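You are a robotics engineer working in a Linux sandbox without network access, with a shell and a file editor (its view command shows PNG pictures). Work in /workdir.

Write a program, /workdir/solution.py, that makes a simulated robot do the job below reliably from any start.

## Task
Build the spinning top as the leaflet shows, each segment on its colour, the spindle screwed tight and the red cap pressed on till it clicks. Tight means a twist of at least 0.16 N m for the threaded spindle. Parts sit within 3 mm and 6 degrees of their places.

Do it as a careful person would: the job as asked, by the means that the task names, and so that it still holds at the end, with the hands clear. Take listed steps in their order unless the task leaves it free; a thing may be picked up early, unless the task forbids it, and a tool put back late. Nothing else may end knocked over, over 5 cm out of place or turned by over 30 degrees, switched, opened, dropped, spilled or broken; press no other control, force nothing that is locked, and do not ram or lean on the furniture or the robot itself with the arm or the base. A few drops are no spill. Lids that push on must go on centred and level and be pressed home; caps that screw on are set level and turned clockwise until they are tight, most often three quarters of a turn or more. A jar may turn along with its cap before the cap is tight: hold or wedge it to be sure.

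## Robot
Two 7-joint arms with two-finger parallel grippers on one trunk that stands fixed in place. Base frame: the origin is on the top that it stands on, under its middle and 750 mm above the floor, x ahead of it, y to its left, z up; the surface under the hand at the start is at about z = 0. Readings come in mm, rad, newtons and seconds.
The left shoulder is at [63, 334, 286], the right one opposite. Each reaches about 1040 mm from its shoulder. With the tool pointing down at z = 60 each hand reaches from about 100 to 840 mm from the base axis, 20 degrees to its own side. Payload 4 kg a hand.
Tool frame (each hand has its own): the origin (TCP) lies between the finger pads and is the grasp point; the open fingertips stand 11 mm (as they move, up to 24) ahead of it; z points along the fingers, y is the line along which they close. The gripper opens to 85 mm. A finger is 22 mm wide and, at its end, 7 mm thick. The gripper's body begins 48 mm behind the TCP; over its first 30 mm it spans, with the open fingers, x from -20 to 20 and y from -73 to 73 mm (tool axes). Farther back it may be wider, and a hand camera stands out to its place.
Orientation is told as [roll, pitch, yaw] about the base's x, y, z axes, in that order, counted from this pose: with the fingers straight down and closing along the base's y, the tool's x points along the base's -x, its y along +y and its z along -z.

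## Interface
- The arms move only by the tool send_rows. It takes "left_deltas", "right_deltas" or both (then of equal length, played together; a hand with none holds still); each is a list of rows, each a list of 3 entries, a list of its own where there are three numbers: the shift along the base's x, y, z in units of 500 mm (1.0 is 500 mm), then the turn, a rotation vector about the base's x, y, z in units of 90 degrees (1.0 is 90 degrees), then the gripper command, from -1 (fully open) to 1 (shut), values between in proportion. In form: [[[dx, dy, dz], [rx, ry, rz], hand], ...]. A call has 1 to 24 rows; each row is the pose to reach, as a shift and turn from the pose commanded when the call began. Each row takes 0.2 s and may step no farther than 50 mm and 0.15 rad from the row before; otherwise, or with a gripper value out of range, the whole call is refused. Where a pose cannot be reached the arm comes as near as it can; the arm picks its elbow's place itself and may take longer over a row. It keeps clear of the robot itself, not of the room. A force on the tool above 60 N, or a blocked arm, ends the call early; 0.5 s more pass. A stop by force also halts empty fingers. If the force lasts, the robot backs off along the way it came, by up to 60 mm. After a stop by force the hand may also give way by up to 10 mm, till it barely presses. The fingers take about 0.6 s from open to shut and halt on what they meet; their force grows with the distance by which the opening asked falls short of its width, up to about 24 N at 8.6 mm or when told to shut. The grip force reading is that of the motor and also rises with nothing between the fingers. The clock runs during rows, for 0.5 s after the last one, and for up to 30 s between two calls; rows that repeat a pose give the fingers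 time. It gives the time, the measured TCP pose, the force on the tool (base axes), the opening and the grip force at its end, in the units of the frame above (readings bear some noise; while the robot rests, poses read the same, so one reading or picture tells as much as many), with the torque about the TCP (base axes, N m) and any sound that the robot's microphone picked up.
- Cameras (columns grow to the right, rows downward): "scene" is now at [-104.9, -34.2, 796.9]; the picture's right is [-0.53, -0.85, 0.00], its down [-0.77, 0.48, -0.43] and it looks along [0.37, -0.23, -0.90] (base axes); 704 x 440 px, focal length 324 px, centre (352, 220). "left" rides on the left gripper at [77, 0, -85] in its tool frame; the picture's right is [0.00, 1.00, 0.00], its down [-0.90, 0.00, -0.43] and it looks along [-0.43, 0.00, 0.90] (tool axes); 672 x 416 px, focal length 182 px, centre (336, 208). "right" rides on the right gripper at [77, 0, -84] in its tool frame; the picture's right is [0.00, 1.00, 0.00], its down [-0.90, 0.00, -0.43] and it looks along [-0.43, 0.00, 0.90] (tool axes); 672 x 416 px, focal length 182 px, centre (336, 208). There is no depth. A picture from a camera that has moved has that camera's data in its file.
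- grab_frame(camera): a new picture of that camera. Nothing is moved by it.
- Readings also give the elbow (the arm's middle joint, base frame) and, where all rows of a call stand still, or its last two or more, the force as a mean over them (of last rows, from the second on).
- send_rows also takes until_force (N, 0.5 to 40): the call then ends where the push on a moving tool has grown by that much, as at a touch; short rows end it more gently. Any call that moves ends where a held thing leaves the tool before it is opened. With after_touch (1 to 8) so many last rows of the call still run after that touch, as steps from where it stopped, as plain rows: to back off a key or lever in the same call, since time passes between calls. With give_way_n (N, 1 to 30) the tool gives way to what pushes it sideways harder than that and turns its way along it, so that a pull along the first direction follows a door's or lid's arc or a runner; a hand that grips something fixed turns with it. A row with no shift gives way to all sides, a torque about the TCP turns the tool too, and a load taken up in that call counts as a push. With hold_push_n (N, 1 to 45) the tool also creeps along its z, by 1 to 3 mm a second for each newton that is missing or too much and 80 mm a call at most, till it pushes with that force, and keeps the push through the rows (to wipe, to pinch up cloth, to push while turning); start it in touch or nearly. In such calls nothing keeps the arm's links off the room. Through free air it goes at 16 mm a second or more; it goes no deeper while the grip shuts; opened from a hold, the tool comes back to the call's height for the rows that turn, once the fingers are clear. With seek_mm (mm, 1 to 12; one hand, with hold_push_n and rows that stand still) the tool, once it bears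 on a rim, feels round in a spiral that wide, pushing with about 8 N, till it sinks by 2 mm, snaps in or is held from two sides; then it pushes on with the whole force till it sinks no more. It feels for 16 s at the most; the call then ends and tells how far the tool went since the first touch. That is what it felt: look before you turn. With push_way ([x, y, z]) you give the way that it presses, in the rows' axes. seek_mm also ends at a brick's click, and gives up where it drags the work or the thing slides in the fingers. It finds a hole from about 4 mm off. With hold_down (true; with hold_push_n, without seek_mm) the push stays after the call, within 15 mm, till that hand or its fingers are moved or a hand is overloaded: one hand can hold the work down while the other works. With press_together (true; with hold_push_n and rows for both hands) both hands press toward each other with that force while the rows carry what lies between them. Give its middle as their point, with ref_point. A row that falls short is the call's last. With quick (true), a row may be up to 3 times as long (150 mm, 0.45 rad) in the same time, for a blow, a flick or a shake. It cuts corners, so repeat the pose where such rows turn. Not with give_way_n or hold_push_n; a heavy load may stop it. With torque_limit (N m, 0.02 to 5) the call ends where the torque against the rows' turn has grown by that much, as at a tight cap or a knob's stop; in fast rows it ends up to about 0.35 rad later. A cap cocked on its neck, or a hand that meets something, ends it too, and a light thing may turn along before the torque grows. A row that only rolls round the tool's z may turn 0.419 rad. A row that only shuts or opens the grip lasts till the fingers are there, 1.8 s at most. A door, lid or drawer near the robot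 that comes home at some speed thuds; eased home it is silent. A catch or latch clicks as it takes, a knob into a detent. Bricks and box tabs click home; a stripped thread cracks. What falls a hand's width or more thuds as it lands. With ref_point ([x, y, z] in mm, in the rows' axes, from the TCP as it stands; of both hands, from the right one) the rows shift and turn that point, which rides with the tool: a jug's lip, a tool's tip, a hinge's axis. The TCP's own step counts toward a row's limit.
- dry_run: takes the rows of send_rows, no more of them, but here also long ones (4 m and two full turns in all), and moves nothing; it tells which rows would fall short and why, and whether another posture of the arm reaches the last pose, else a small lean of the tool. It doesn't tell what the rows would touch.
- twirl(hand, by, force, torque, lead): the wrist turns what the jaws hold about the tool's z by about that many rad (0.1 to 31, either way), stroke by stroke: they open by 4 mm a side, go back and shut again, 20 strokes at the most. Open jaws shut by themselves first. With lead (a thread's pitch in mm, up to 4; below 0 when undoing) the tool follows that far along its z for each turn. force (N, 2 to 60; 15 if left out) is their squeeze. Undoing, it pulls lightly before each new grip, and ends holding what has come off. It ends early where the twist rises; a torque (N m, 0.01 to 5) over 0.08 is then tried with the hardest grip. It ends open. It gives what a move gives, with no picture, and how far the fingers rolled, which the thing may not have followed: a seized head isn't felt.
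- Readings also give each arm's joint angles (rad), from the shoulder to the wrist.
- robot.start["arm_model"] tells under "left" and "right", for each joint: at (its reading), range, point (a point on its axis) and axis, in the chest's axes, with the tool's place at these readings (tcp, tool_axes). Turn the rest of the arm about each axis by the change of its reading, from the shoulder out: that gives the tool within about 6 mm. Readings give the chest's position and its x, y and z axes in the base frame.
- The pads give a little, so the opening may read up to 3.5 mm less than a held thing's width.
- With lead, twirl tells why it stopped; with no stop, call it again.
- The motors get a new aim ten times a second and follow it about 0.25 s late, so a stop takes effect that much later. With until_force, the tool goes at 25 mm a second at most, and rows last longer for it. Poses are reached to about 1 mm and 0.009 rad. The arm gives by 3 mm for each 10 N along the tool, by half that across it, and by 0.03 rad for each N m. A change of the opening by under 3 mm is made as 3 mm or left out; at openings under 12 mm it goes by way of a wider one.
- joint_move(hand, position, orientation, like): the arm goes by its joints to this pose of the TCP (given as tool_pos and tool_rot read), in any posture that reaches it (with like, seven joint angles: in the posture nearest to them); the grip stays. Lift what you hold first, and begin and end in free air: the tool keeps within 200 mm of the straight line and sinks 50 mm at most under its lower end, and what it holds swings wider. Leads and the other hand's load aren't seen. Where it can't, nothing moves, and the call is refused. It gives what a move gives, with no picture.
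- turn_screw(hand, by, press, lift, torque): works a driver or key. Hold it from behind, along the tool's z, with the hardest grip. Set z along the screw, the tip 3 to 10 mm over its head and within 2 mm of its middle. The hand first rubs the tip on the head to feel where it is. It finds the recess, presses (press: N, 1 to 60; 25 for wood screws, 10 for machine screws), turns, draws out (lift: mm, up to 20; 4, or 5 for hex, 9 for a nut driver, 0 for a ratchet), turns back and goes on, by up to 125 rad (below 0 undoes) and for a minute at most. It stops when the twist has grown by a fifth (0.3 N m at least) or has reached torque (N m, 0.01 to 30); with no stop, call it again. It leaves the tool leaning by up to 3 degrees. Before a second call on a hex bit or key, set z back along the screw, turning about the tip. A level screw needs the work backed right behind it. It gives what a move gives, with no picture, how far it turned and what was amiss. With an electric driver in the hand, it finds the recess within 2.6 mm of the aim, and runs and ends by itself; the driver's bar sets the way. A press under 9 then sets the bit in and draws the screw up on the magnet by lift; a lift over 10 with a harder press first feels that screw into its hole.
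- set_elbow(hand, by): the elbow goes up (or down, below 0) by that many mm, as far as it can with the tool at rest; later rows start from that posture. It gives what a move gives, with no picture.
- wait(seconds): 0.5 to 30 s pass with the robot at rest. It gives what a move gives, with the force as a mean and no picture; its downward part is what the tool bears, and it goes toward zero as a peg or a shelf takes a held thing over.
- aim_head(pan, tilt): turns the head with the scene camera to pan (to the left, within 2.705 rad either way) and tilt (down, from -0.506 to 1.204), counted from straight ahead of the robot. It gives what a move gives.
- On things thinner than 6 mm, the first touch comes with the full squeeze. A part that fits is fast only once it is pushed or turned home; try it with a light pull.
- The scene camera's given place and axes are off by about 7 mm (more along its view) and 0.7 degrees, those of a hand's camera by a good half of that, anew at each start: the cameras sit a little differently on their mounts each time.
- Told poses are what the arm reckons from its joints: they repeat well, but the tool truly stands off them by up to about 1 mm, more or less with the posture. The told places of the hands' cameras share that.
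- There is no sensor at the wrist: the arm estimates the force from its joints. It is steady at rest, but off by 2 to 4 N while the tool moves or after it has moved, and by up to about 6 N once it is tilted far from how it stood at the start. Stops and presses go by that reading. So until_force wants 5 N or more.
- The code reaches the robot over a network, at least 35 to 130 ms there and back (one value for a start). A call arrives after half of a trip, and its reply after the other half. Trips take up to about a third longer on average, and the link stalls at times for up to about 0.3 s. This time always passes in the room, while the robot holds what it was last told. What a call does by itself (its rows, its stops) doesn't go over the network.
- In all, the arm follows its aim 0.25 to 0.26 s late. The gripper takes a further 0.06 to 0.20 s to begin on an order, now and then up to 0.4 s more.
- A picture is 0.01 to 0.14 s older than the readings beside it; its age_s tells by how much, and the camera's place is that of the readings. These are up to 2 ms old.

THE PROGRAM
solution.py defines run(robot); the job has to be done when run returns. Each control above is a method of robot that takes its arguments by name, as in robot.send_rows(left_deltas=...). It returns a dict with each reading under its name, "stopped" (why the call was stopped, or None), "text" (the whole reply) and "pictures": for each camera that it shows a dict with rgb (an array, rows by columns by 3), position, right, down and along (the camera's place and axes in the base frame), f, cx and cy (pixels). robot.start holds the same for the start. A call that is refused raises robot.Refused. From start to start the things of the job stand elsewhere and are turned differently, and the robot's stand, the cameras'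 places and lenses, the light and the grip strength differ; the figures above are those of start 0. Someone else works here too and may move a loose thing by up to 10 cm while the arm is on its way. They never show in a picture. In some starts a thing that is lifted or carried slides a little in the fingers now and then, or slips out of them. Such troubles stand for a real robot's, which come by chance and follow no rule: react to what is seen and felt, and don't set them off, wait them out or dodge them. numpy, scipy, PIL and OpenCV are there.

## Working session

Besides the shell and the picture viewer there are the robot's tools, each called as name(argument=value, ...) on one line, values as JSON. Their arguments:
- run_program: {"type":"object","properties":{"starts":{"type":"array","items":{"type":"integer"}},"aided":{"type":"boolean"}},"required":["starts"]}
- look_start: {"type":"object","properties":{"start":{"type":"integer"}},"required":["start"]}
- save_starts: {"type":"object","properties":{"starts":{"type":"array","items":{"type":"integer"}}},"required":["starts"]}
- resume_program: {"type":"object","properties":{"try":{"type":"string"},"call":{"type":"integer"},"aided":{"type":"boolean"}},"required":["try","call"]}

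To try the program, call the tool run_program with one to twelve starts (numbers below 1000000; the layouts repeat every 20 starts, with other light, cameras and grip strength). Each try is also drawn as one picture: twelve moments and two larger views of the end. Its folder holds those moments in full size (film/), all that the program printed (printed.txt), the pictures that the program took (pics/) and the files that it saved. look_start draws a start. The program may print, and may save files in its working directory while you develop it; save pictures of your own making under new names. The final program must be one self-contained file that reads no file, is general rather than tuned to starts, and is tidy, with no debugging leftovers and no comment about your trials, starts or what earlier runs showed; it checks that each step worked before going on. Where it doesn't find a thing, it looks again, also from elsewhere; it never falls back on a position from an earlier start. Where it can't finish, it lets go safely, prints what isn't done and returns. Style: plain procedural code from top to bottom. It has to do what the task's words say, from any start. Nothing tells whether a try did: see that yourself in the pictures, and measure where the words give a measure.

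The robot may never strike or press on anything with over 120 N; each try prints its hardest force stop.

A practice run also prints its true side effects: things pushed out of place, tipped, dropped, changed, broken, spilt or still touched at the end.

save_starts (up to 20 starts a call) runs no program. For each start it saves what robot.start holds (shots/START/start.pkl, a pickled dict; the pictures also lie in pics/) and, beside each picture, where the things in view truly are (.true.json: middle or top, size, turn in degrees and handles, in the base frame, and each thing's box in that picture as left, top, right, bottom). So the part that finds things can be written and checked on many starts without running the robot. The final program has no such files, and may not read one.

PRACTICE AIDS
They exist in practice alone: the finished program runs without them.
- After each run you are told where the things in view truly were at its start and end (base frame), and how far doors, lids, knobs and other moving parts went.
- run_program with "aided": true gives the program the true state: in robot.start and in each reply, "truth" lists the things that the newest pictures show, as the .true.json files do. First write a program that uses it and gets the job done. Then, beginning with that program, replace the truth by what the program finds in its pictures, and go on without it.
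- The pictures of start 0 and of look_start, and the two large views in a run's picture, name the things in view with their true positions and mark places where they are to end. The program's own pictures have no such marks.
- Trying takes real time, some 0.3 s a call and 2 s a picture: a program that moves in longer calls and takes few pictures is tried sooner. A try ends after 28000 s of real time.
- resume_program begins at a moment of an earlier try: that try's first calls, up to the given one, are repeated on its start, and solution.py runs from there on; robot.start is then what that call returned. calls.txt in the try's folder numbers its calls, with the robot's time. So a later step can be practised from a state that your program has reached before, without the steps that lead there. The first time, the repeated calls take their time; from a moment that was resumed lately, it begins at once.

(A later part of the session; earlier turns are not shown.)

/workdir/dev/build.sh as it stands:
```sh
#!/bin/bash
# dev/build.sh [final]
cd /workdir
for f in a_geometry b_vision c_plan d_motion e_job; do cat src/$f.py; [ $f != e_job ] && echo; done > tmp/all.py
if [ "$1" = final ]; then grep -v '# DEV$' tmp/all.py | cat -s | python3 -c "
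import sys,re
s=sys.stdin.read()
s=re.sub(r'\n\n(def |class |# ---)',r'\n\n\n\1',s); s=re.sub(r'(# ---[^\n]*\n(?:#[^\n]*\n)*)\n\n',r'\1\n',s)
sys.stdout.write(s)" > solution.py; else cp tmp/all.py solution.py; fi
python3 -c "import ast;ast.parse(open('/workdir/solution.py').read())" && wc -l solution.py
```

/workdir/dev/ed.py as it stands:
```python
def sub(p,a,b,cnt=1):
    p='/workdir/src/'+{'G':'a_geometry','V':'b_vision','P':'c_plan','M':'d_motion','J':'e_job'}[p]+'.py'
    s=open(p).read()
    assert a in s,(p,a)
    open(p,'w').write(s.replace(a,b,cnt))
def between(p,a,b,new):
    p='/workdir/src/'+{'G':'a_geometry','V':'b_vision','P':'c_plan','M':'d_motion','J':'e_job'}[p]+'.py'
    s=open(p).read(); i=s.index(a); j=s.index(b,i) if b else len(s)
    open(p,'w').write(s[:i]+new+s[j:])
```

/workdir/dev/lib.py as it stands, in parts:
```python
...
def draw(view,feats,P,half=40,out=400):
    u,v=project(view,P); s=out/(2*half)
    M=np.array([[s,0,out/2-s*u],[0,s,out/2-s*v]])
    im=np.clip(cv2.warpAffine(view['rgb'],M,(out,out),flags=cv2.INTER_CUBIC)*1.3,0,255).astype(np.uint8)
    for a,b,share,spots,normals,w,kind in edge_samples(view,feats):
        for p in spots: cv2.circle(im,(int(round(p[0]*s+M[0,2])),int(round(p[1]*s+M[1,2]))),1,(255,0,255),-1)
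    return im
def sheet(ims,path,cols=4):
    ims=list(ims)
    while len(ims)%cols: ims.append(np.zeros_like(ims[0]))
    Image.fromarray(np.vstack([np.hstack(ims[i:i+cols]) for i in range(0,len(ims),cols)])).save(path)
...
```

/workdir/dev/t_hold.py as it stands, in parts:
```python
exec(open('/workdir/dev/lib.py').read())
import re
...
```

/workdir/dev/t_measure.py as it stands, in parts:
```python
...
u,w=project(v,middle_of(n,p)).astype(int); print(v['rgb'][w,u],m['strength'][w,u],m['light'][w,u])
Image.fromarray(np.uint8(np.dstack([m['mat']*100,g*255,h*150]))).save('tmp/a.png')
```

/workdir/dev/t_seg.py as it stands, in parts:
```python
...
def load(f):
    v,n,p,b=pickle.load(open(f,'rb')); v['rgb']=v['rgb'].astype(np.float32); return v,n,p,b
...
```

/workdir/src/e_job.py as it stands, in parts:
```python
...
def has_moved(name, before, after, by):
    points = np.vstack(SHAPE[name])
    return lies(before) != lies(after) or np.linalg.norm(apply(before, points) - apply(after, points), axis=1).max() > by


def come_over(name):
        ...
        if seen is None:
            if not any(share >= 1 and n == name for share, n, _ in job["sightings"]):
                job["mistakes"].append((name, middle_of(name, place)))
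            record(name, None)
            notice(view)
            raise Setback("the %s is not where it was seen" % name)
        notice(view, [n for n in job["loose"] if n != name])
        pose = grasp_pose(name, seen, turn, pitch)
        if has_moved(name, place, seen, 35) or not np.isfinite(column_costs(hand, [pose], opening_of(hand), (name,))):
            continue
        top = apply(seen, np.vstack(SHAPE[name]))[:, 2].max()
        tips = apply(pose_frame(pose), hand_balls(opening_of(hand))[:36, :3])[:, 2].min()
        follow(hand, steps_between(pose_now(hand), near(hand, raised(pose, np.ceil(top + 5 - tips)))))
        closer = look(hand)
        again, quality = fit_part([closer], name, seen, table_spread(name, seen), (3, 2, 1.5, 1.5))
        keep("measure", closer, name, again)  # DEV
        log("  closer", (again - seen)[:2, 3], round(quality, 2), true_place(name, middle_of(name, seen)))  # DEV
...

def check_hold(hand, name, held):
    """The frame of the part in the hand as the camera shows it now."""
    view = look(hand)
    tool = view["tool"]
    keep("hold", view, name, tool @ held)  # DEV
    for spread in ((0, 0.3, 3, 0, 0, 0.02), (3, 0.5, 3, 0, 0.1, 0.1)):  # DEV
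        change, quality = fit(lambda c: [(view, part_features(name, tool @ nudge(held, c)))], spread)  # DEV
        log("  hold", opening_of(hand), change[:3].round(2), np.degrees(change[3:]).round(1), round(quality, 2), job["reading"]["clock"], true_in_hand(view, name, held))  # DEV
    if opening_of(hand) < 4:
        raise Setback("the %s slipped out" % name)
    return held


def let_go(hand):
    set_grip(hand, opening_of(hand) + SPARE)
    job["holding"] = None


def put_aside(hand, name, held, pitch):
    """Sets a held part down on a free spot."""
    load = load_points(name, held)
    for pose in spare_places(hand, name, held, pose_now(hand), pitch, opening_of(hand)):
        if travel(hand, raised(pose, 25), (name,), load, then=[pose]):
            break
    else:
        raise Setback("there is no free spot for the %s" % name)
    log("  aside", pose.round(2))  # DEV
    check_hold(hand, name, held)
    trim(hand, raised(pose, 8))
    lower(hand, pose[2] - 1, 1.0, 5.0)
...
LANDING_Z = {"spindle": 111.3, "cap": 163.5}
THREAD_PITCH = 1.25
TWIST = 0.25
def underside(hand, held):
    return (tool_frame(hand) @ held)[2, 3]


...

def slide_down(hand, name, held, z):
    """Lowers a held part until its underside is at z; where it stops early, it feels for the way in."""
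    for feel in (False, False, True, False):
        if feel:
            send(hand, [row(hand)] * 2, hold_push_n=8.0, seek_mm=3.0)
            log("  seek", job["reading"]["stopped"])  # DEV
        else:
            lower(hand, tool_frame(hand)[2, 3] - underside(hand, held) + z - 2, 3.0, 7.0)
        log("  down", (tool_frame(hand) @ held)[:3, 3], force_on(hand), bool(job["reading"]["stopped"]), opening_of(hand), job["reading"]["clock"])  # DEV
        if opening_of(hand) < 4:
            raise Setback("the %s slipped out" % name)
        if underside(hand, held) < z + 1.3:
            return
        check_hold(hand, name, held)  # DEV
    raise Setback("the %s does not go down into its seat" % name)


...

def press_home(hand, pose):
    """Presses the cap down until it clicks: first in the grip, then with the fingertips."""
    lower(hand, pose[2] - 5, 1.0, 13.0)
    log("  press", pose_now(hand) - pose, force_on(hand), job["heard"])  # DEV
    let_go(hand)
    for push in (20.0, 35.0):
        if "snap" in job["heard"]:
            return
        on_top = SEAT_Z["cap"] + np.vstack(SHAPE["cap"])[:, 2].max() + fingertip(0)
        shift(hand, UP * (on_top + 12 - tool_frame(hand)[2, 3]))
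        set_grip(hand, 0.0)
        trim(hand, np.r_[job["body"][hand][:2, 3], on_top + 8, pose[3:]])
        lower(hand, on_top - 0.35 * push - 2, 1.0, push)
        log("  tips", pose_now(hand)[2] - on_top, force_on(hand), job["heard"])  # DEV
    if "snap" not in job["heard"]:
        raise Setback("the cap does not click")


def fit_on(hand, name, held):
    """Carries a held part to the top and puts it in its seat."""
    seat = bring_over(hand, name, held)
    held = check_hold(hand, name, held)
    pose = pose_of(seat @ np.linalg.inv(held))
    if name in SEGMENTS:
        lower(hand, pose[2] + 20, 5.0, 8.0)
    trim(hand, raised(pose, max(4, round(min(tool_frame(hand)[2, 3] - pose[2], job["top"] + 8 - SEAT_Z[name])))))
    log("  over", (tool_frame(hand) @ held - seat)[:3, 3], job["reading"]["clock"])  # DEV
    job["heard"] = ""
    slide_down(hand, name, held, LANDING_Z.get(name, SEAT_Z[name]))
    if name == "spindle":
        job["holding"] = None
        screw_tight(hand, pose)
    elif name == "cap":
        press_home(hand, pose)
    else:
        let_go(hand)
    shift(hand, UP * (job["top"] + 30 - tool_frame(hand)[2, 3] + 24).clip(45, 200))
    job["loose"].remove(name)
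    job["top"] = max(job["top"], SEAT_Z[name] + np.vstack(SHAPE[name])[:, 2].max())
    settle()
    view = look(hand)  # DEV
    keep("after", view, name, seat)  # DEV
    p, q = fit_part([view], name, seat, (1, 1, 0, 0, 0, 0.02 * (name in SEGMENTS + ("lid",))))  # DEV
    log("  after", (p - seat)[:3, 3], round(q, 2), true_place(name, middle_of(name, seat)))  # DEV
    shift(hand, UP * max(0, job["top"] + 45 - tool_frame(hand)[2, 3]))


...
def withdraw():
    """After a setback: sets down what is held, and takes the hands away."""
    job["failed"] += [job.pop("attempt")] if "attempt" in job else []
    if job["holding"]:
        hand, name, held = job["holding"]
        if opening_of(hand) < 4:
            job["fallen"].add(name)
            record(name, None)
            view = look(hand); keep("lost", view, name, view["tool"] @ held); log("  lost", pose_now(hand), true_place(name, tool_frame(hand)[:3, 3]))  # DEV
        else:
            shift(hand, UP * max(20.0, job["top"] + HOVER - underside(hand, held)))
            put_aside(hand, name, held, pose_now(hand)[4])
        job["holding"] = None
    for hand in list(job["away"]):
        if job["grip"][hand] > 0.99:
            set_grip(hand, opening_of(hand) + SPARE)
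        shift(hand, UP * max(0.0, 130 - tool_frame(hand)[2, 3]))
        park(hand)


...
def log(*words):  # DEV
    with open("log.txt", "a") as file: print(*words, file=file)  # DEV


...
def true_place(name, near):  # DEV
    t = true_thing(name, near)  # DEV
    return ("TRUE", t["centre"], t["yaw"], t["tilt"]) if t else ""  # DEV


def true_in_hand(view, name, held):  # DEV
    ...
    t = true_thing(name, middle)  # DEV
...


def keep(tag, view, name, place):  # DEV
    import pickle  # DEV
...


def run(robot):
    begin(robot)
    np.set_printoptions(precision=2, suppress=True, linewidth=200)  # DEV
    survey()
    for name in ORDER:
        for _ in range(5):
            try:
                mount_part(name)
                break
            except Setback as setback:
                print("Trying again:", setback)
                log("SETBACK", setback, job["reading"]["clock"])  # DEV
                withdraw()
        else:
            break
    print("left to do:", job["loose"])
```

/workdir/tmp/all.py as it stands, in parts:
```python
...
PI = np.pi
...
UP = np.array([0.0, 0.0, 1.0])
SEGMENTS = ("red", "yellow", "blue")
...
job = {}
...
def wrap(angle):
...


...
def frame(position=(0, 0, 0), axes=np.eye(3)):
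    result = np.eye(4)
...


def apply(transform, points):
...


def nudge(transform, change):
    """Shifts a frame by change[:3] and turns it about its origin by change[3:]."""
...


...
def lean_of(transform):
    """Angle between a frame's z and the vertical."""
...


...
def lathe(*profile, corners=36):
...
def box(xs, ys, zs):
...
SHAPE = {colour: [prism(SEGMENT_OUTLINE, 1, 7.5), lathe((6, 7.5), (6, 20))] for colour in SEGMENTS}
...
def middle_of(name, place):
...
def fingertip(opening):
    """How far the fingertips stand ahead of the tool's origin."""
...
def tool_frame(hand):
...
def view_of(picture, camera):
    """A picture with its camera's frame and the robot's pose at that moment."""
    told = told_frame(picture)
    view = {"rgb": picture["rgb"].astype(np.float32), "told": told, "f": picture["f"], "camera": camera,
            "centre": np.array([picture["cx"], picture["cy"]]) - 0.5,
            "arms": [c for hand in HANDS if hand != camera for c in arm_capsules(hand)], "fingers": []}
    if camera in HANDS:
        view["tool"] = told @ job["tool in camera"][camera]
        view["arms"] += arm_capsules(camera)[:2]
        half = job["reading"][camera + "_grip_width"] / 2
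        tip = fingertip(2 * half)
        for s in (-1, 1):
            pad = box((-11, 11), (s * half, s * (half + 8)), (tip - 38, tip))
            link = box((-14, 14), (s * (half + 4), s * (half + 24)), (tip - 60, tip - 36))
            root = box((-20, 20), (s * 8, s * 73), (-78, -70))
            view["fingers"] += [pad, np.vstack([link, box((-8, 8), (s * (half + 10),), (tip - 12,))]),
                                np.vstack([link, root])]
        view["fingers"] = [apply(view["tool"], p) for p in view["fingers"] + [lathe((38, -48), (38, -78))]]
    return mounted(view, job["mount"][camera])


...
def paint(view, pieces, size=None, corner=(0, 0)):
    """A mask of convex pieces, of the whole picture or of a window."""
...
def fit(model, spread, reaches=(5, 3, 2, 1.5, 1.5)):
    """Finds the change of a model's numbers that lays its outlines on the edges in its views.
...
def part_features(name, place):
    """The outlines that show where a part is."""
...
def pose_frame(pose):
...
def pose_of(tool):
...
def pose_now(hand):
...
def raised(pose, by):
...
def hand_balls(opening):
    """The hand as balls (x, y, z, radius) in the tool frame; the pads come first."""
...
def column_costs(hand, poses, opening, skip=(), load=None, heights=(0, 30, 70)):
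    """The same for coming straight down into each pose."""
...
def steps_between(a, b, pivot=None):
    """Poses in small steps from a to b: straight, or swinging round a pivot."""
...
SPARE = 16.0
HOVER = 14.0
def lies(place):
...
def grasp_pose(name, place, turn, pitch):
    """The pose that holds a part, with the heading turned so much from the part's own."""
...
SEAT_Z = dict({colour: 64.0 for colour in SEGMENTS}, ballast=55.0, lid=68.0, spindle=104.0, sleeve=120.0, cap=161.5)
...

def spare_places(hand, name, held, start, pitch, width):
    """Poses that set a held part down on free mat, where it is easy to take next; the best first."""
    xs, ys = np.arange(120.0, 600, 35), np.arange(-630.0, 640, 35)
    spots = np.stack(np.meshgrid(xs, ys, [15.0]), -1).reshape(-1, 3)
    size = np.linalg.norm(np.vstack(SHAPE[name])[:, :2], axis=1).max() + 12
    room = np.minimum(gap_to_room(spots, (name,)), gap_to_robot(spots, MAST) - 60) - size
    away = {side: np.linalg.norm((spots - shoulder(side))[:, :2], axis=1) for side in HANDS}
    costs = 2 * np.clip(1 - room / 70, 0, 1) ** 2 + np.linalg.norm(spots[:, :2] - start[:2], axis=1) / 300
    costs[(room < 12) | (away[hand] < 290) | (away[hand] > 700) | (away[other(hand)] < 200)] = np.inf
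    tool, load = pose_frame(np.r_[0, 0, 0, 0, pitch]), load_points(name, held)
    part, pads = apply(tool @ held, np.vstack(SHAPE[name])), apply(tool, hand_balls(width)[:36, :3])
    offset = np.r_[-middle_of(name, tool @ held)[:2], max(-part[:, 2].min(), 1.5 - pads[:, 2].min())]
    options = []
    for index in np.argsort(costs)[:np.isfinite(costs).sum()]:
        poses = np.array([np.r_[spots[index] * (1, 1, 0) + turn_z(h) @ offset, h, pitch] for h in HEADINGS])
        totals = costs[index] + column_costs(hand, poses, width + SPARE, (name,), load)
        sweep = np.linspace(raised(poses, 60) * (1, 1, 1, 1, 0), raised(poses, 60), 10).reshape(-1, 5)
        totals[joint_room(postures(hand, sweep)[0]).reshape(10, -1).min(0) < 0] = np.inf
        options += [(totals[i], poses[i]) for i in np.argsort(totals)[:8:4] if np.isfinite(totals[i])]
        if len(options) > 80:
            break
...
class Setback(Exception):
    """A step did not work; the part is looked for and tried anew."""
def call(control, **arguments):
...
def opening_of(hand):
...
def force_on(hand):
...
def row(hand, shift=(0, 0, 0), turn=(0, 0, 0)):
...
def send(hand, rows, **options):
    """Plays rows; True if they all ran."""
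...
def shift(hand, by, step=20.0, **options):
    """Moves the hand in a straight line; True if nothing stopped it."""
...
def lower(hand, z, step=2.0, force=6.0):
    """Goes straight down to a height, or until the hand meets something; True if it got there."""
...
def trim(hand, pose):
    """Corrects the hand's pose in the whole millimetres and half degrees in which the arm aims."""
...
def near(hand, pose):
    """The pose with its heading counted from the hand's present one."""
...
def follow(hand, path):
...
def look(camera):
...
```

```bash
cd /workdir; cat > tmp/e1.py <<'E'
exec(open('/workdir/dev/ed.py').read())
between('J','def check_hold(','def let_go(','''def check_hold(hand, name, held):
    """The frame of the part in the hand as the camera shows it now, for it may have slid."""
    if opening_of(hand) < 4:
        raise Setback("the %s slipped out" % name)
    view, spins = look(hand), name in SEGMENTS + ("lid",)
    pads = frame((0, 0, fingertip(opening_of(hand)) - 6))

    def fitted(start, spread, reaches):
        def moved(change):
            return nudge(pads, start + change) @ np.linalg.inv(pads) @ held

        change, quality = fit(lambda c: [(view, part_features(name, view["tool"] @ moved(c)))], spread, reaches)
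        return moved(change), quality

    down = -view["tool"][2, :3] * (1, 0, 1)
    starts = [np.r_[down * drop, 0, 0, 0] for drop in (0, 5, 10, 15, -5)]
    starts += [np.r_[0, 0, 0, 0, turn * (not spins), turn * spins] for turn in (-0.24, -0.12, 0.12, 0.24)]
    _, as_before = fitted(np.zeros(6), (0.3, 0.3, 0.3, 0, 0, 0.005), (2, 1.5))
    fits = [fitted(start, (1, 0.3, 4, 0, 0.03, 0.08 * spins), (4, 3, 2, 1.5)) for start in starts]
    slid, quality = max(fits, key=lambda f: f[1] - 0.2 * lean_of(np.linalg.inv(held) @ f[0]))
    keep("hold", view, name, view["tool"] @ held)  # DEV
    log("  hold", opening_of(hand), round(as_before, 2), round(quality, 2), (slid - held)[:3, 3].round(1), np.degrees(Rotation.from_matrix(slid[:3, :3] @ held[:3, :3].T).as_rotvec()).round(), job["reading"]["clock"], true_in_hand(view, name, held))  # DEV
    if quality > as_before + 0.15 and has_moved(name, held, slid, 2.5):
        log("  SLID")  # DEV
        job["holding"] = (hand, name, slid)
    return job["holding"][2]


''')
sub('J','''    points = np.vstack(SHAPE[name])
    return lies(before) != lies(after) or np.linalg.norm(apply(before, points) - apply(after, points), axis=1).max() > by
''','''    points = np.vstack(SHAPE[name])
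    return np.linalg.norm(apply(before, points) - apply(after, points), axis=1).max() > by
''')
sub('J','if has_moved(name, place, seen, 35) or not np.isfinite(column_costs(hand, [pose], opening_of(hand), (name,))):',
 'blocked = np.isinf(column_costs(hand, [pose], opening_of(hand), (name,)))\n        if blocked or lies(place) != lies(seen) or has_moved(name, place, seen, 35):')
sub('J','''    check_hold(hand, name, held)
    trim(hand, raised(pose, 8))
    lower(hand, pose[2] - 1, 1.0, 5.0)
''','''    held = check_hold(hand, name, held)
    pose[2] += lowest(name, pose_frame(pose) @ job["planned hold"]) - lowest(name, pose_frame(pose) @ held)
    trim(hand, raised(pose, 8))
    lower(hand, pose[2] - 2, 1.0, 5.0)
''')
sub('J','''    held = check_hold(hand, name, held)
    pose[2] += lowest(name, pose_frame(pose) @ job["planned hold"]) - lowest(name, pose_frame(pose) @ held)
''','''    held = check_hold(hand, name, held)
    pose = on_table(name, held, pose)
''')
sub('P','''def spare_places(''','''def on_table(name, held, pose):
    """The pose at the height at which a held part, or else the fingers, come down on the table."""
    tool = pose_frame(pose)
    part, pads = apply(tool @ held, np.vstack(SHAPE[name])), apply(tool, hand_balls(SPARE)[:36, :3])
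    return raised(pose, -min(part[:, 2].min(), pads[:, 2].min() - 1.5))


def spare_places(''')
sub('P','''    part, pads = apply(tool @ held, np.vstack(SHAPE[name])), apply(tool, hand_balls(width)[:36, :3])
    offset = np.r_[-middle_of(name, tool @ held)[:2], max(-part[:, 2].min(), 1.5 - pads[:, 2].min())]
''','''    offset = np.r_[-middle_of(name, tool @ held)[:2], on_table(name, held, np.r_[0, 0, 0, 0, pitch])[2]]
''')
between('J','def slide_down(','def press_home(','''def aim_at(hand, name, held, seat):
    """Lines a held part up over its seat, at the height where it is or just over the rim."""
    pose = pose_of(seat @ np.linalg.inv(held))
    if abs(pose[4]) > 0.1:
        raise Setback("the %s hangs askew in the fingers" % name)
    if name in SEGMENTS:
        follow(hand, steps_between(pose_now(hand), near(hand, np.r_[pose[:2], pose_now(hand)[2], pose[3:]])))
        lower(hand, pose[2] + 20, 5.0, 8.0)
        return raised(pose, 20)
    return raised(pose, round(job["top"] + 8 - SEAT_Z[name]))


def slide_down(hand, name, held, seat):
    """Lowers a held part into its seat; where it stops early, it looks at its hold and feels for the way in."""
    z = LANDING_Z.get(name, SEAT_Z[name])
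    for _ in range(3):
        before = held = check_hold(hand, name, held)
        trim(hand, aim_at(hand, name, held, seat))
        log("  over", (tool_frame(hand) @ held - seat)[:3, 3], job["reading"]["clock"])  # DEV
        for feel in (False, False, name not in SEGMENTS, False):
            if feel:
                send(hand, [row(hand)] * 2, hold_push_n=8.0, seek_mm=3.0)
                log("  seek", job["reading"]["stopped"])  # DEV
            else:
                lower(hand, tool_frame(hand)[2, 3] - underside(hand, held) + z - 3, 3.0, 7.0)
            log("  down", (tool_frame(hand) @ held)[:3, 3], force_on(hand), job["reading"]["stopped"] and job["reading"]["stopped"][25:70], opening_of(hand), job["reading"]["clock"])  # DEV
            if underside(hand, held) > z + 1.5 or opening_of(hand) < 4:
                held = check_hold(hand, name, held)
            if underside(hand, held) < z + (1.5 if held is before else 2.5):
                return
            if held is not before:
                break
        shift(hand, UP * round(job["top"] + HOVER - underside(hand, held)))
        if held is before:
            break
    raise Setback("the %s does not go down into its seat" % name)


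def screw_tight(hand, seat):
    """Turns the spindle clockwise until the twist has twice risen to the mark."""
    heading, rolled, stops = pose_now(hand)[3], 0.0, 0
    tight = np.r_[grasp_pose("spindle", seat, 0, 0)[:3], heading, 0]
    log("  start", pose_now(hand), job["reading"][hand + "_joint angles"])  # DEV
    for _ in range(9):
        reading = call("twirl", hand=hand, by=31.0, force=20.0, torque=TWIST, lead=THREAD_PITCH)
        job["grip"][hand] = 1 - 2 * opening_of(hand) / 85
        rolled += reading["fingers rolled"]
        left = LANDING_Z["spindle"] - SEAT_Z["spindle"] - rolled * THREAD_PITCH / (2 * PI)
        stops += "torque asked" in str(reading["stopped"]) and left < 1.5
        look(hand)  # DEV
        log("  twirl", reading["stopped"], round(rolled, 1), pose_now(hand), reading[hand + "_joint angles"], [(t["yaw"], t["centre"][2]) for t in job["truth"] or () if "spindle" in t["name"] or "body" in t["name"]])  # DEV
        if stops == 2:
            return
        now, start = pose_now(hand), raised(tight, max(left, 0.0) + 1)
        follow(hand, steps_between(now, np.r_[start[:3], now[3] + wrap(heading - now[3] - 1.3) + 1.3, 0]))
        trim(hand, start)
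    raise Setback("the spindle does not come tight")


''')
sub('J','''def press_home(hand, pose):
    """Presses the cap down until it clicks: first in the grip, then with the fingertips."""
    lower(hand, pose[2] - 5, 1.0, 13.0)
''','''def press_home(hand):
    """Presses the cap down until it clicks: first in the grip, then with the fingertips."""
    pose = pose_now(hand)
    lower(hand, pose[2] - 6, 1.0, 13.0)
''')
between('J','''    held = check_hold(hand, name, held)
    pose = pose_of(seat @''','''    shift(hand, UP * (job["top"] + 30''','''    job["heard"] = ""
    slide_down(hand, name, held, seat)
    if name == "spindle":
        job["holding"] = None
        screw_tight(hand, seat)
    elif name == "cap":
        press_home(hand)
    else:
        let_go(hand)
''')
sub('J','''                log("SETBACK", setback, job["reading"]["clock"])  # DEV
                withdraw()
''','''                log("SETBACK", setback, job["reading"]["clock"])  # DEV
                try:
                    withdraw()
                except Setback as setback:
                    log("SETBACK in withdraw", setback, job["reading"]["clock"])  # DEV
''')
sub('J','''            view = look(hand); keep("lost", view, name, view["tool"] @ held); log("  lost", pose_now(hand), true_place(name, tool_frame(hand)[:3, 3]))  # DEV
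''','''            view = look(hand); keep("lost", view, name, view["tool"] @ held); log("  lost", pose_now(hand), true_place(name, tool_frame(hand)[:3, 3]))  # DEV
            call("wait", seconds=3.0)
            look("scene"); log("  rests", true_place(name, tool_frame(hand)[:3, 3]))  # DEV
''')
E
python3 tmp/e1.py && dev/build.sh && grep -n "def fit_on" -A32 src/e_job.py
```

```text
1597 solution.py
374:def fit_on(hand, name, held):
375-    """Carries a held part to the top and puts it in its seat."""
376-    seat = bring_over(hand, name, held)
377-    job["heard"] = ""
378-    slide_down(hand, name, held, seat)
379-    if name == "spindle":
380-        job["holding"] = None
381-        screw_tight(hand, seat)
382-    elif name == "cap":
383-        press_home(hand)
384-    else:
385-        let_go(hand)
386-    shift(hand, UP * (job["top"] + 30 - tool_frame(hand)[2, 3] + 24).clip(45, 200))
387-    job["loose"].remove(name)
388-    job["top"] = max(job["top"], SEAT_Z[name] + np.vstack(SHAPE[name])[:, 2].max())
389-    settle()
390-    view = look(hand)  # DEV
391-    keep("after", view, name, seat)  # DEV
392-    p, q = fit_part([view], name, seat, (1, 1, 0, 0, 0, 0.02 * (name in SEGMENTS + ("lid",))))  # DEV
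393-    log("  after", (p - seat)[:3, 3], round(q, 2), true_place(name, middle_of(name, seat)))  # DEV
394-    shift(hand, UP * max(0, job["top"] + 45 - tool_frame(hand)[2, 3]))
395-
396-
397-def mount_part(name):
398-    """Finds a part, takes it, by way of the table if need be, and fits it."""
399-    job["sightings"] = [(min(share, 0.55), n, place) for share, n, place in job["sightings"]]
400-    notice(look("scene"))
401-    if not well_known(name):
402-        search([name])
403-    if name not in job["things"]:
404-        job["mistakes"] = []
405-        raise Setback("the %s is not to be seen" % name)
406-    for _ in range(4):
```

```bash
cd /workdir; cat > tmp/e2.py <<'E'
exec(open('/workdir/dev/ed.py').read())
sub('J','if abs(pose[4]) > 0.1:','if abs(pose[4]) > (0.03 if name == "spindle" else 0.1):')
E
python3 tmp/e2.py && dev/build.sh
```

```text
1597 solution.py
```

run_program(starts=[2,11,8,9], aided=true)

```text
start 2: the program ran to its end; ended at 797 s after 527 calls; force stops 0; side effects: none; picture: runs/017_start2/film.png
truly, at the start (base frame, mm): ballast weight middle [387.0, 185.0, 13.0], turned -157.0 degrees; colour segment middle [422.0, 286.0, 10.0], turned 49.0 degrees; colour segment middle [185.0, 346.0, 10.0], turned -138.0 degrees; colour segment middle [62.0, 122.0, 10.0], turned -140.0 degrees; dome lid middle [338.0, -146.0, 18.0], turned -53.0 degrees; grip sleeve middle [284.0, 114.0, 19.0], turned 17.0 degrees; threaded spindle middle [106.0, -106.0, 10.0], turned 26.0 degrees; end cap middle [366.0, -344.0, 11.0], turned 107.0 degrees; spinning top body middle [293.0, 10.0, 62.0], turned -90.0 degrees; leaflet middle [537.0, -25.0, 133.0], turned -90.0 degrees
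truly, at the end (base frame, mm): colour segment middle [293.0, -20.0, 74.0], turned -90.0 degrees; colour segment middle [318.0, 26.0, 74.0], turned 30.0 degrees; colour segment middle [268.0, 26.0, 74.0], turned 150.0 degrees; dome lid middle [293.0, 10.0, 86.0], turned 90.0 degrees; grip sleeve middle [284.0, 114.0, 19.0], turned 17.0 degrees; threaded spindle middle [329.0, -138.0, 33.0], turned -71.0 degrees; end cap middle [366.0, -344.0, 11.0], turned 107.0 degrees; wafer cone middle [387.0, -732.0, 49.0], turned -90.0 degrees; wafer rim middle [277.0, -715.0, 9.0], turned -98.0 degrees; wafer cone middle [387.0, -800.0, 49.0], turned -90.0 degrees
Trying again: the left arm was stopped: stopped in row 1 (left hand): the held thing left the tool; the commanded pose is now the measured one
Trying again: the red does not go down into its seat
Trying again: no way to the top was found for the yellow
Trying again: the yellow does not go down into its seat
Trying again: the spindle hangs askew in the fingers
Trying again: the spindle hangs askew in the fingers
Trying again: the spindle hangs askew in the fingers
Trying again: the spindle hangs askew in the fingers
Trying again: the spindle hangs askew in the fingers
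left to do: ['spindle', 'sleeve', 'cap']

start 11: the program ran to its end; ended at 1192 s after 494 calls; force stops 0; side effects: none; picture: runs/017_start11/film.png
truly, at the start (base frame, mm): ballast weight middle [389.0, -21.0, 13.0], turned 178.0 degrees; colour segment middle [203.0, 286.0, 10.0], turned -56.0 degrees; colour segment middle [211.0, 130.0, 10.0], turned -167.0 degrees; colour segment middle [306.0, 61.0, 10.0], turned 171.0 degrees; dome lid middle [48.0, -180.0, 18.0], turned 140.0 degrees; grip sleeve middle [309.0, -280.0, 19.0], turned -6.0 degrees; threaded spindle middle [372.0, -342.0, 10.0], turned -106.0 degrees; end cap middle [395.0, -121.0, 11.0], turned -117.0 degrees; leaflet middle [547.0, -87.0, 133.0], turned -86.0 degrees; spinning top body middle [293.0, -90.0, 62.0], turned -90.0 degrees
truly, at the end (base frame, mm): ballast weight middle [293.0, -91.0, 68.0], turned -148.0 degrees; colour segment middle [292.0, -120.0, 75.0], turned -91.0 degrees; colour segment middle [319.0, -76.0, 74.0], turned 29.0 degrees; colour segment middle [267.0, -75.0, 74.0], turned 148.0 degrees; dome lid middle [293.0, -90.0, 86.0], turned -92.0 degrees; grip sleeve middle [294.0, -90.0, 139.0], turned 121.0 degrees; threaded spindle middle [293.0, -90.0, 137.0], turned -99.0 degrees; end cap middle [293.0, -90.0, 172.0], turned -25.0 degrees
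Trying again: the spindle hangs askew in the fingers
Trying again: the spindle hangs askew in the fingers
Trying again: the spindle hangs askew in the fingers
Trying again: the spindle hangs askew in the fingers
left to do: []

start 8: the program ran to its end; ended at 997 s after 532 calls; force stops 0; side effects: none; picture: runs/017_start8/film.png
truly, at the start (base frame, mm): ballast weight middle [174.0, 323.0, 13.0], turned -120.0 degrees; colour segment middle [314.0, 362.0, 10.0], turned -135.0 degrees; colour segment middle [259.0, -27.0, 10.0], turned -140.0 degrees; dome lid middle [65.0, -170.0, 18.0], turned -84.0 degrees; grip sleeve middle [209.0, 49.0, 19.0], turned -123.0 degrees; threaded spindle middle [307.0, -180.0, 10.0], turned -56.0 degrees; end cap middle [288.0, -251.0, 11.0], turned 5.0 degrees; leaflet middle [495.0, 187.0, 133.0], turned -94.0 degrees; spinning top body middle [243.0, 160.0, 62.0], turned -90.0 degrees
truly, at the end (base frame, mm): ballast weight middle [243.0, 160.0, 68.0], turned -44.0 degrees; colour segment middle [243.0, 131.0, 74.0], turned -90.0 degrees; colour segment middle [269.0, 175.0, 74.0], turned 29.0 degrees; colour segment middle [218.0, 176.0, 74.0], turned 151.0 degrees; dome lid middle [243.0, 160.0, 86.0], turned 90.0 degrees; grip sleeve middle [243.0, 161.0, 139.0], turned 28.0 degrees; threaded spindle middle [243.0, 160.0, 137.0], turned 51.0 degrees; end cap middle [243.0, 160.0, 172.0], turned 115.0 degrees; wafer cone middle [337.0, -582.0, 49.0], turned -90.0 degrees; wafer cone middle [337.0, -650.0, 49.0], turned -90.0 degrees; wafer rim middle [227.0, -565.0, 9.0], turned -98.0 degrees; wooden cone stand middle [337.0, -650.0, 33.0], turned -90.0 degrees; wafer cone middle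 [337.0, -718.0, 49.0], turned -90.0 degrees
Trying again: the ballast hangs askew in the fingers
Trying again: the ballast hangs askew in the fingers
Trying again: the ballast hangs askew in the fingers
Trying again: the spindle hangs askew in the fingers
Trying again: the left arm was stopped: stopped in row 6 (left hand): the held thing left the tool; the commanded pose is now the measured one
left to do: []

start 9: the program ran to its end; ended at 718 s after 348 calls; force stops 0; side effects: none; picture: runs/017_start9/film.png
truly, at the start (base frame, mm): ballast weight middle [65.0, 133.0, 13.0], turned 54.0 degrees; colour segment middle [164.0, 82.0, 10.0], turned -86.0 degrees; colour segment middle [305.0, 254.0, 10.0], turned 103.0 degrees; colour segment middle [486.0, 245.0, 10.0], turned -118.0 degrees; dome lid middle [164.0, -134.0, 18.0], turned -147.0 degrees; grip sleeve middle [361.0, -269.0, 19.0], turned -37.0 degrees; threaded spindle middle [291.0, -120.0, 10.0], turned 138.0 degrees; end cap middle [306.0, -257.0, 11.0], turned -91.0 degrees; leaflet middle [566.0, -28.0, 133.0], turned -90.0 degrees; spinning top body middle [293.0, 10.0, 62.0], turned -90.0 degrees
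truly, at the end (base frame, mm): ballast weight middle [293.0, 10.0, 68.0], turned -60.0 degrees; colour segment middle [292.0, -20.0, 74.0], turned -89.0 degrees; colour segment middle [319.0, 25.0, 74.0], turned 30.0 degrees; colour segment middle [267.0, 24.0, 74.0], turned 150.0 degrees; dome lid middle [293.0, 10.0, 86.0], turned 30.0 degrees; grip sleeve middle [293.0, 11.0, 139.0], turned -72.0 degrees; threaded spindle middle [293.0, 10.0, 137.0], turned 29.0 degrees; end cap middle [293.0, 10.0, 172.0], turned 29.0 degrees; wafer cone middle [387.0, -732.0, 49.0], turned -90.0 degrees; wafer rim middle [277.0, -715.0, 9.0], turned -98.0 degrees; wafer cone middle [387.0, -800.0, 49.0], turned -90.0 degrees
left to do: []
```

```bash
cd /workdir; cat > dev/lg.sh <<'E'
#!/bin/bash
# lg.sh run pattern [grep opts]
r=$1; p=$2; shift 2
grep -v "^    >" /workdir/runs/$r/log.txt | sed -e 's/np.float64//g' -e "s/'TRUE', /T/g" -e 's/  */ /g' -e 's/\[ /[/g' | grep -E "$@" -- "$p" | cut -c1-170
E
chmod +x dev/lg.sh; for s in 2 11 8; do echo == $s; dev/lg.sh 017_start$s 'SLID' -B1 | grep hold; done
```

```text
== 2
 hold 18.7 0.17 0.61 [-1. 0.1 5.4] [0. -0. 0.] 148.2 (T[-1.3, 1.5, 5.3], 0, -148.9)
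 hold 12.1 0.21 0.82 [-0.4 -0.1 0.7] [-0. 1. 7.] 214.2 (T[1.2, 0.3, -0.3], 2, -7.9)
 hold 12.1 0.27 0.87 [2.6 0. -2.8] [0. -1. -7.] 343.8 (T[0.6, 1.2, -0.5], 0, 7.4)
 hold 26.8 0.58 0.92 [-2. -0.1 1.2] [0. -13. 0.] 578.9 (T[0.7, -0.2, 0.7], 0, 179.3)
 hold 26.8 0.66 0.85 [-1.4 0.2 1.1] [-0. -7. 0.] 628.9 (T[-0.3, 0.4, -0.8], 0, -66.9)
 hold 26.8 0.61 0.81 [-1.3 0.2 0.8] [0. -7. -0.] 675.2 (T[-0.2, 0.7, -0.5], 0, 28.8)
 hold 26.8 0.68 0.93 [-1.3 0.1 0.7] [-0. -7. 0.] 726.4 (T[0.2, -0.2, -0.3], 1, 64.5)
 hold 26.5 0.64 0.86 [-1.2 -0.1 0.6] [0. -7. 0.] 774.0 (T[-0.4, -1.1, -0.4], 1, 34.8)
== 11
 hold 26.9 0.66 0.95 [-2.1 -0.1 1.5] [0. -13. -0.] 393.3 (T[2.1, 0.9, -0.6], 0, -168.0)
 hold 26.9 0.56 0.9 [-1.4 0.1 1.4] [-0. -7. 0.] 447.2 (T[1.8, 1.5, 0.2], 0, 41.6)
 hold 26.9 0.64 0.93 [-1.6 -0. 0.8] [-0. -7. 0.] 490.1 (T[0.9, 0.4, -0.1], 0, 125.3)
 hold 26.9 0.71 0.88 [-1.3 0. 0.7] [0. -7. 0.] 533.6 (T[0.8, 1.4, -0.6], 0, -173.6)
== 8
 hold 18.9 0.29 0.62 [-1.9 0.1 -2.5] [0. -6. -0.] 117.4 (T[-2.1, 0.7, 0.3], 0, -120.4)
 hold 18.9 0.3 0.77 [3.4 0. 3.7] [0. 13. -0.] 128.6 (T[0.2, -1.4, 1.8], 0, -121.0)
 hold 19.2 0.38 0.6 [-2.4 0. -1.7] [-0. -7. -0.] 191.5 (T[-1.8, 0.2, 0.2], 0, 135.6)
 hold 19.2 0.36 0.75 [3.1 0.1 0.2] [0. 7. 0.] 196.2 (T[-0.5, 0.4, 2.0], 0, 136.2)
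 hold 18.9 0.31 0.51 [-1.9 -0.1 -2.1] [0. -6. 0.] 247.5 (T[-1.6, -0.3, 0.2], 0, -20.1)
 hold 18.9 0.36 0.72 [2.4 0. 1.3] [-0. 8. -0.] 252.2 (T[-1.0, 0.5, 1.8], 0, -19.4)
 hold 11.9 0.31 0.64 [-0.5 0. 0.1] [-0. -0. 6.] 376.6 (T[-0.2, 0.4, 0.1], 1, -6.1)
 hold 11.9 0.27 0.7 [0.1 -0.1 -0.5] [-0. 0. 5.] 413.3 (T[1.0, 0.3, 0.7], 0, -6.1)
 hold 26.7 0.64 0.87 [-1.6 -0.1 2. ] [0. -7. -0.] 590.4 (T[-0.1, -0.3, 0.2], 0, 171.9)
```

```bash
cd /workdir; cat > dev/t_hold2.py <<'E'
exec(open('/workdir/dev/lib.py').read())
ims=[]
for spec in sys.argv[1:]:
    f=glob.glob(f'runs/{spec}*.pkl')[0]
    v,n,p,b=pickle.load(open(f,'rb')); v['rgb']=v['rgb'].astype(np.float32)
    im=draw(v,part_features(n,p),middle_of(n,p),90,460); cv2.putText(im,spec,(4,14),0,.4,(255,255,0)); ims.append(im)
sheet(ims,'tmp/a.png',3)
E
ls runs/017_start2 | grep spindle_hold | head -4 | tr '\n' ' '; ls runs/017_start11 | grep spindle_hold | head -3 | tr '\n' ' '; ls runs/017_start8 | grep -E "ballast_(hold|grip)" | head -5 | tr '\n' ' '
```

```text
k57_spindle_hold.pkl k61_spindle_hold.pkl k62_spindle_hold.pkl k66_spindle_hold.pkl k32_spindle_hold.pkl k36_spindle_hold.pkl k37_spindle_hold.pkl k03_ballast_grip.pkl k04_ballast_hold.pkl k05_ballast_hold.pkl k11_ballast_grip.pkl k12_ballast_hold.pkl 
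```

```bash
cd /workdir; python3 dev/t_hold2.py 017_start2/k61 017_start11/k36 017_start8/k03 017_start8/k04 017_start8/k05 017_start8/k12
```

```text
(no output)
```

View /workdir/tmp/a.png

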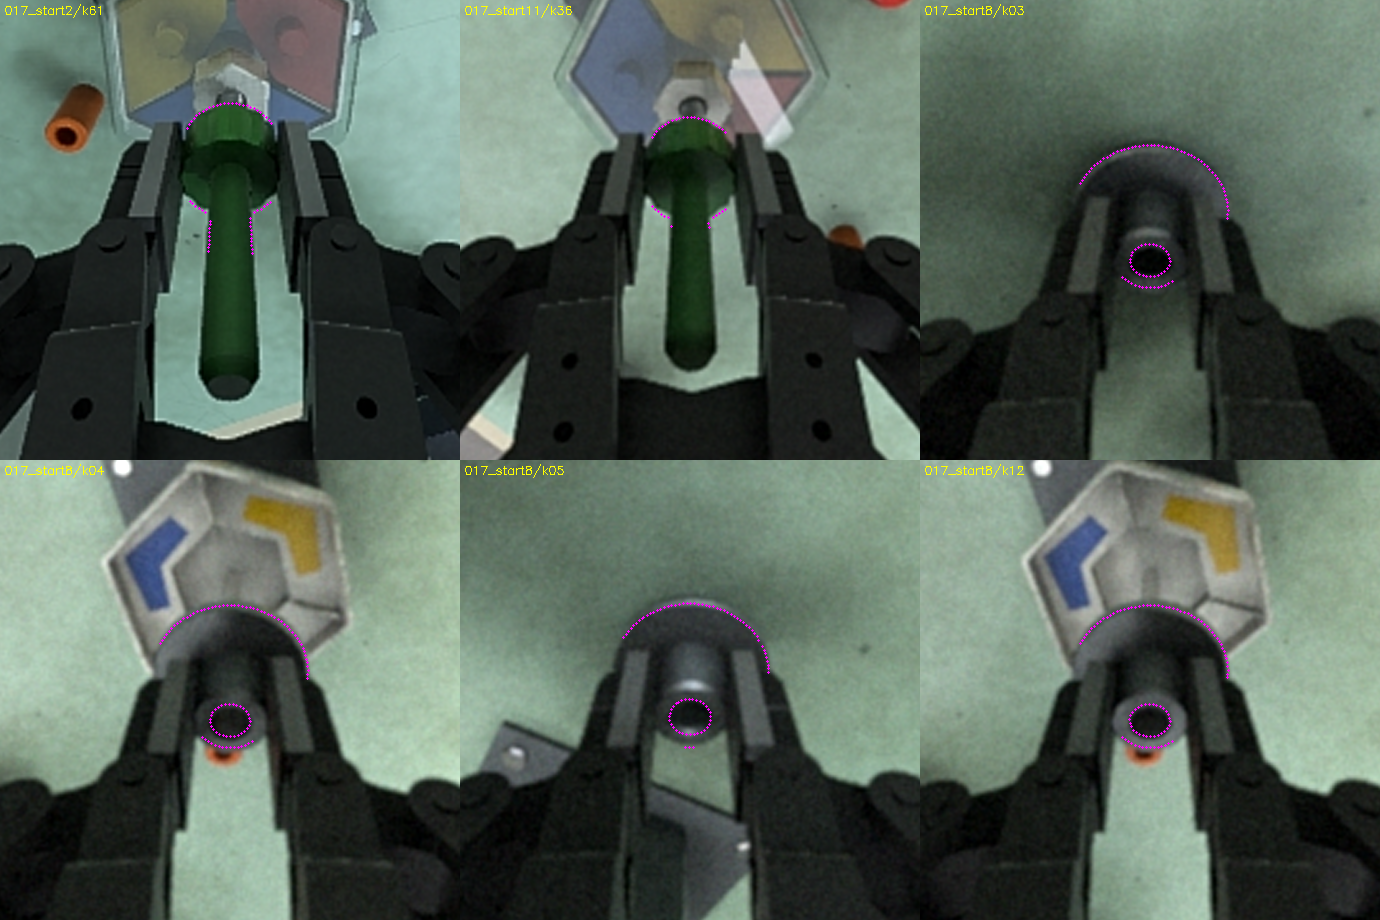

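```bash
cd /workdir; cat > tmp/e3.py <<'E'
exec(open('/workdir/dev/ed.py').read())
sub('V','[lathe((38, -48), (38, -78))]','[box((-20, 20), (-38, 38), (-48, -78))]')
E
python3 tmp/e3.py; cat > tmp/t.py <<'E'
exec(open('/workdir/dev/lib.py').read())
def refresh(v):
    v['rgb']=v['rgb'].astype(np.float32); v['fingers']=v['fingers'][:-1]+[apply(v['tool'],box((-20, 20), (-38, 38), (-48, -78)))]
ims=[]
for spec in ['017_start2/k61','017_start8/k03','017_start9/k01','017_start11/k03']:
    v,n,p,b=pickle.load(open(glob.glob(f'runs/{spec}*.pkl')[0],'rb')); refresh(v)
    im=np.clip(v['rgb']*1.6,0,255).astype(np.uint8); m=paint(v,v['fingers'])
    cs,_=cv2.findContours(m,cv2.RETR_LIST,cv2.CHAIN_APPROX_NONE); cv2.drawContours(im,cs,-1,(255,0,255),1)
    ims.append(cv2.resize(im[176:,166:506],(680,480)))
sheet(ims,'tmp/b.png',2)
ims=[]
for f in sorted(glob.glob('runs/01[67]_start*/k0[23]_ballast_[gm]*.pkl'))[:20]:
    v,n,p,b=pickle.load(open(f,'rb')); refresh(v)
    t=[t for t in b['truth'] if 'ballast' in t['name']]
    v['rgb']*=1.4
    im=draw(v,part_features(n,p),apply(p,(0,0,10)),42,280); cv2.putText(im,f[7:20],(4,14),0,.4,(255,255,0)); ims.append(im)
sheet(ims,'tmp/a.png',5)
E
python3 tmp/t.py; dev/lg.sh 017_start8 'ballast|held|closer|calib' | head -22
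```

```text
calibrated left [1.45 -0.26 0.24] [-0.27 -0.17 -0.11] [242.42 159.73 0. ] -89.7 0.96 49.5
calibrated right [0.91 1.98 4.16] [-0.05 -0.08 -0.08] [242.8 161.39 0.03] -89.78 0.88 87.3
search ('ballast', 'red', 'yellow', 'blue', 'lid', 'spindle', 'sleeve', 'cap') {'lid': [66.0, -170.0], 'ballast': [172.0, 326.0], 'blue': [263.0, -25.0], 'sleeve': [210.0
plan ballast right 135 0 fit [173.92, 322.92, 34.4, 2.36, 0.0]
 measure ballast [([173.19, 324.63, 0.0], 0, 0, 0.62), ([173.14, 324.66, 0.0], 0, 0, 0.61)] 104.1 (T[174.0, 323.0, 13.0], -120.0, 0)
 closer [0.27 -0.49] 0.61 (T[174.0, 323.0, 13.0], -120.0, 0)
 held [0.31 1.02 34.75] [179.9 -0.1 -45. ] 0.58 [0.01 2.11 34.74] (T[1.1, 0.1, 0.0], 0, -120.0)
SETBACK the ballast hangs askew in the fingers 117.4
plan ballast right 0 0 fit [121.78, 138.1, 34.4, -0.1, 0.0]
 measure ballast [([120.52, 139.14, 0.0], -6, 0, 0.56), ([120.54, 139.16, 0.0], 3, 0, 0.55)] 163.9 (T[121.0, 138.0, 13.0], 134.0, 0)
 closer [0.51 -1.57] 0.14 (T[90.0, 182.0, 13.0], 130.0, 0)
plan ballast right 45 0 fit [120.52, 139.14, 34.4, 0.69, 0.0]
 measure ballast [([89.47, 183.37, 0.0], -6, 0, 0.67)] 170.4 (T[90.0, 182.0, 13.0], 130.0, 0)
plan ballast right 45 0 fit [89.47, 183.37, 34.4, 0.69, 0.0]
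 measure ballast [([89.01, 184.06, 0.0], -3, 0, 0.55), ([88.79, 184.23, 0.0], -6, 0, 0.54)] 173.5 (T[90.0, 182.0, 13.0], 130.0, 0)
 closer [0. -0.18] 0.67 (T[90.0, 182.0, 13.0], 130.0, 0)
 held [0.64 1.16 34.9 ] [-179.9 -0.2 -135.1] 0.45 [0.84 0.37 34.91] (T[0.8, -1.6, 0.0], 0, 135.7)
SETBACK the ballast hangs askew in the fingers 191.5
plan ballast right 240 0 fit [260.56, 278.99, 34.4, 4.29, 0.0]
 measure ballast [([260.21, 281.61, 0.0], 0, 0, 0.85), ([260.19, 281.62, 0.0], 6, 0, 0.83)] 232.2 (T[261.0, 280.0, 13.0], -14.0, 0)
 closer [0.12 -0.4 ] 0.61 (T[261.0, 280.0, 13.0], -14.0, 0)
 held [-0.6 1.45 34.38] [-179.9 0.2 59.7] 0.5 [-1.36 0.85 34.39] (T[-1.7, 0.6, 0.0], 0, -19.7)
```

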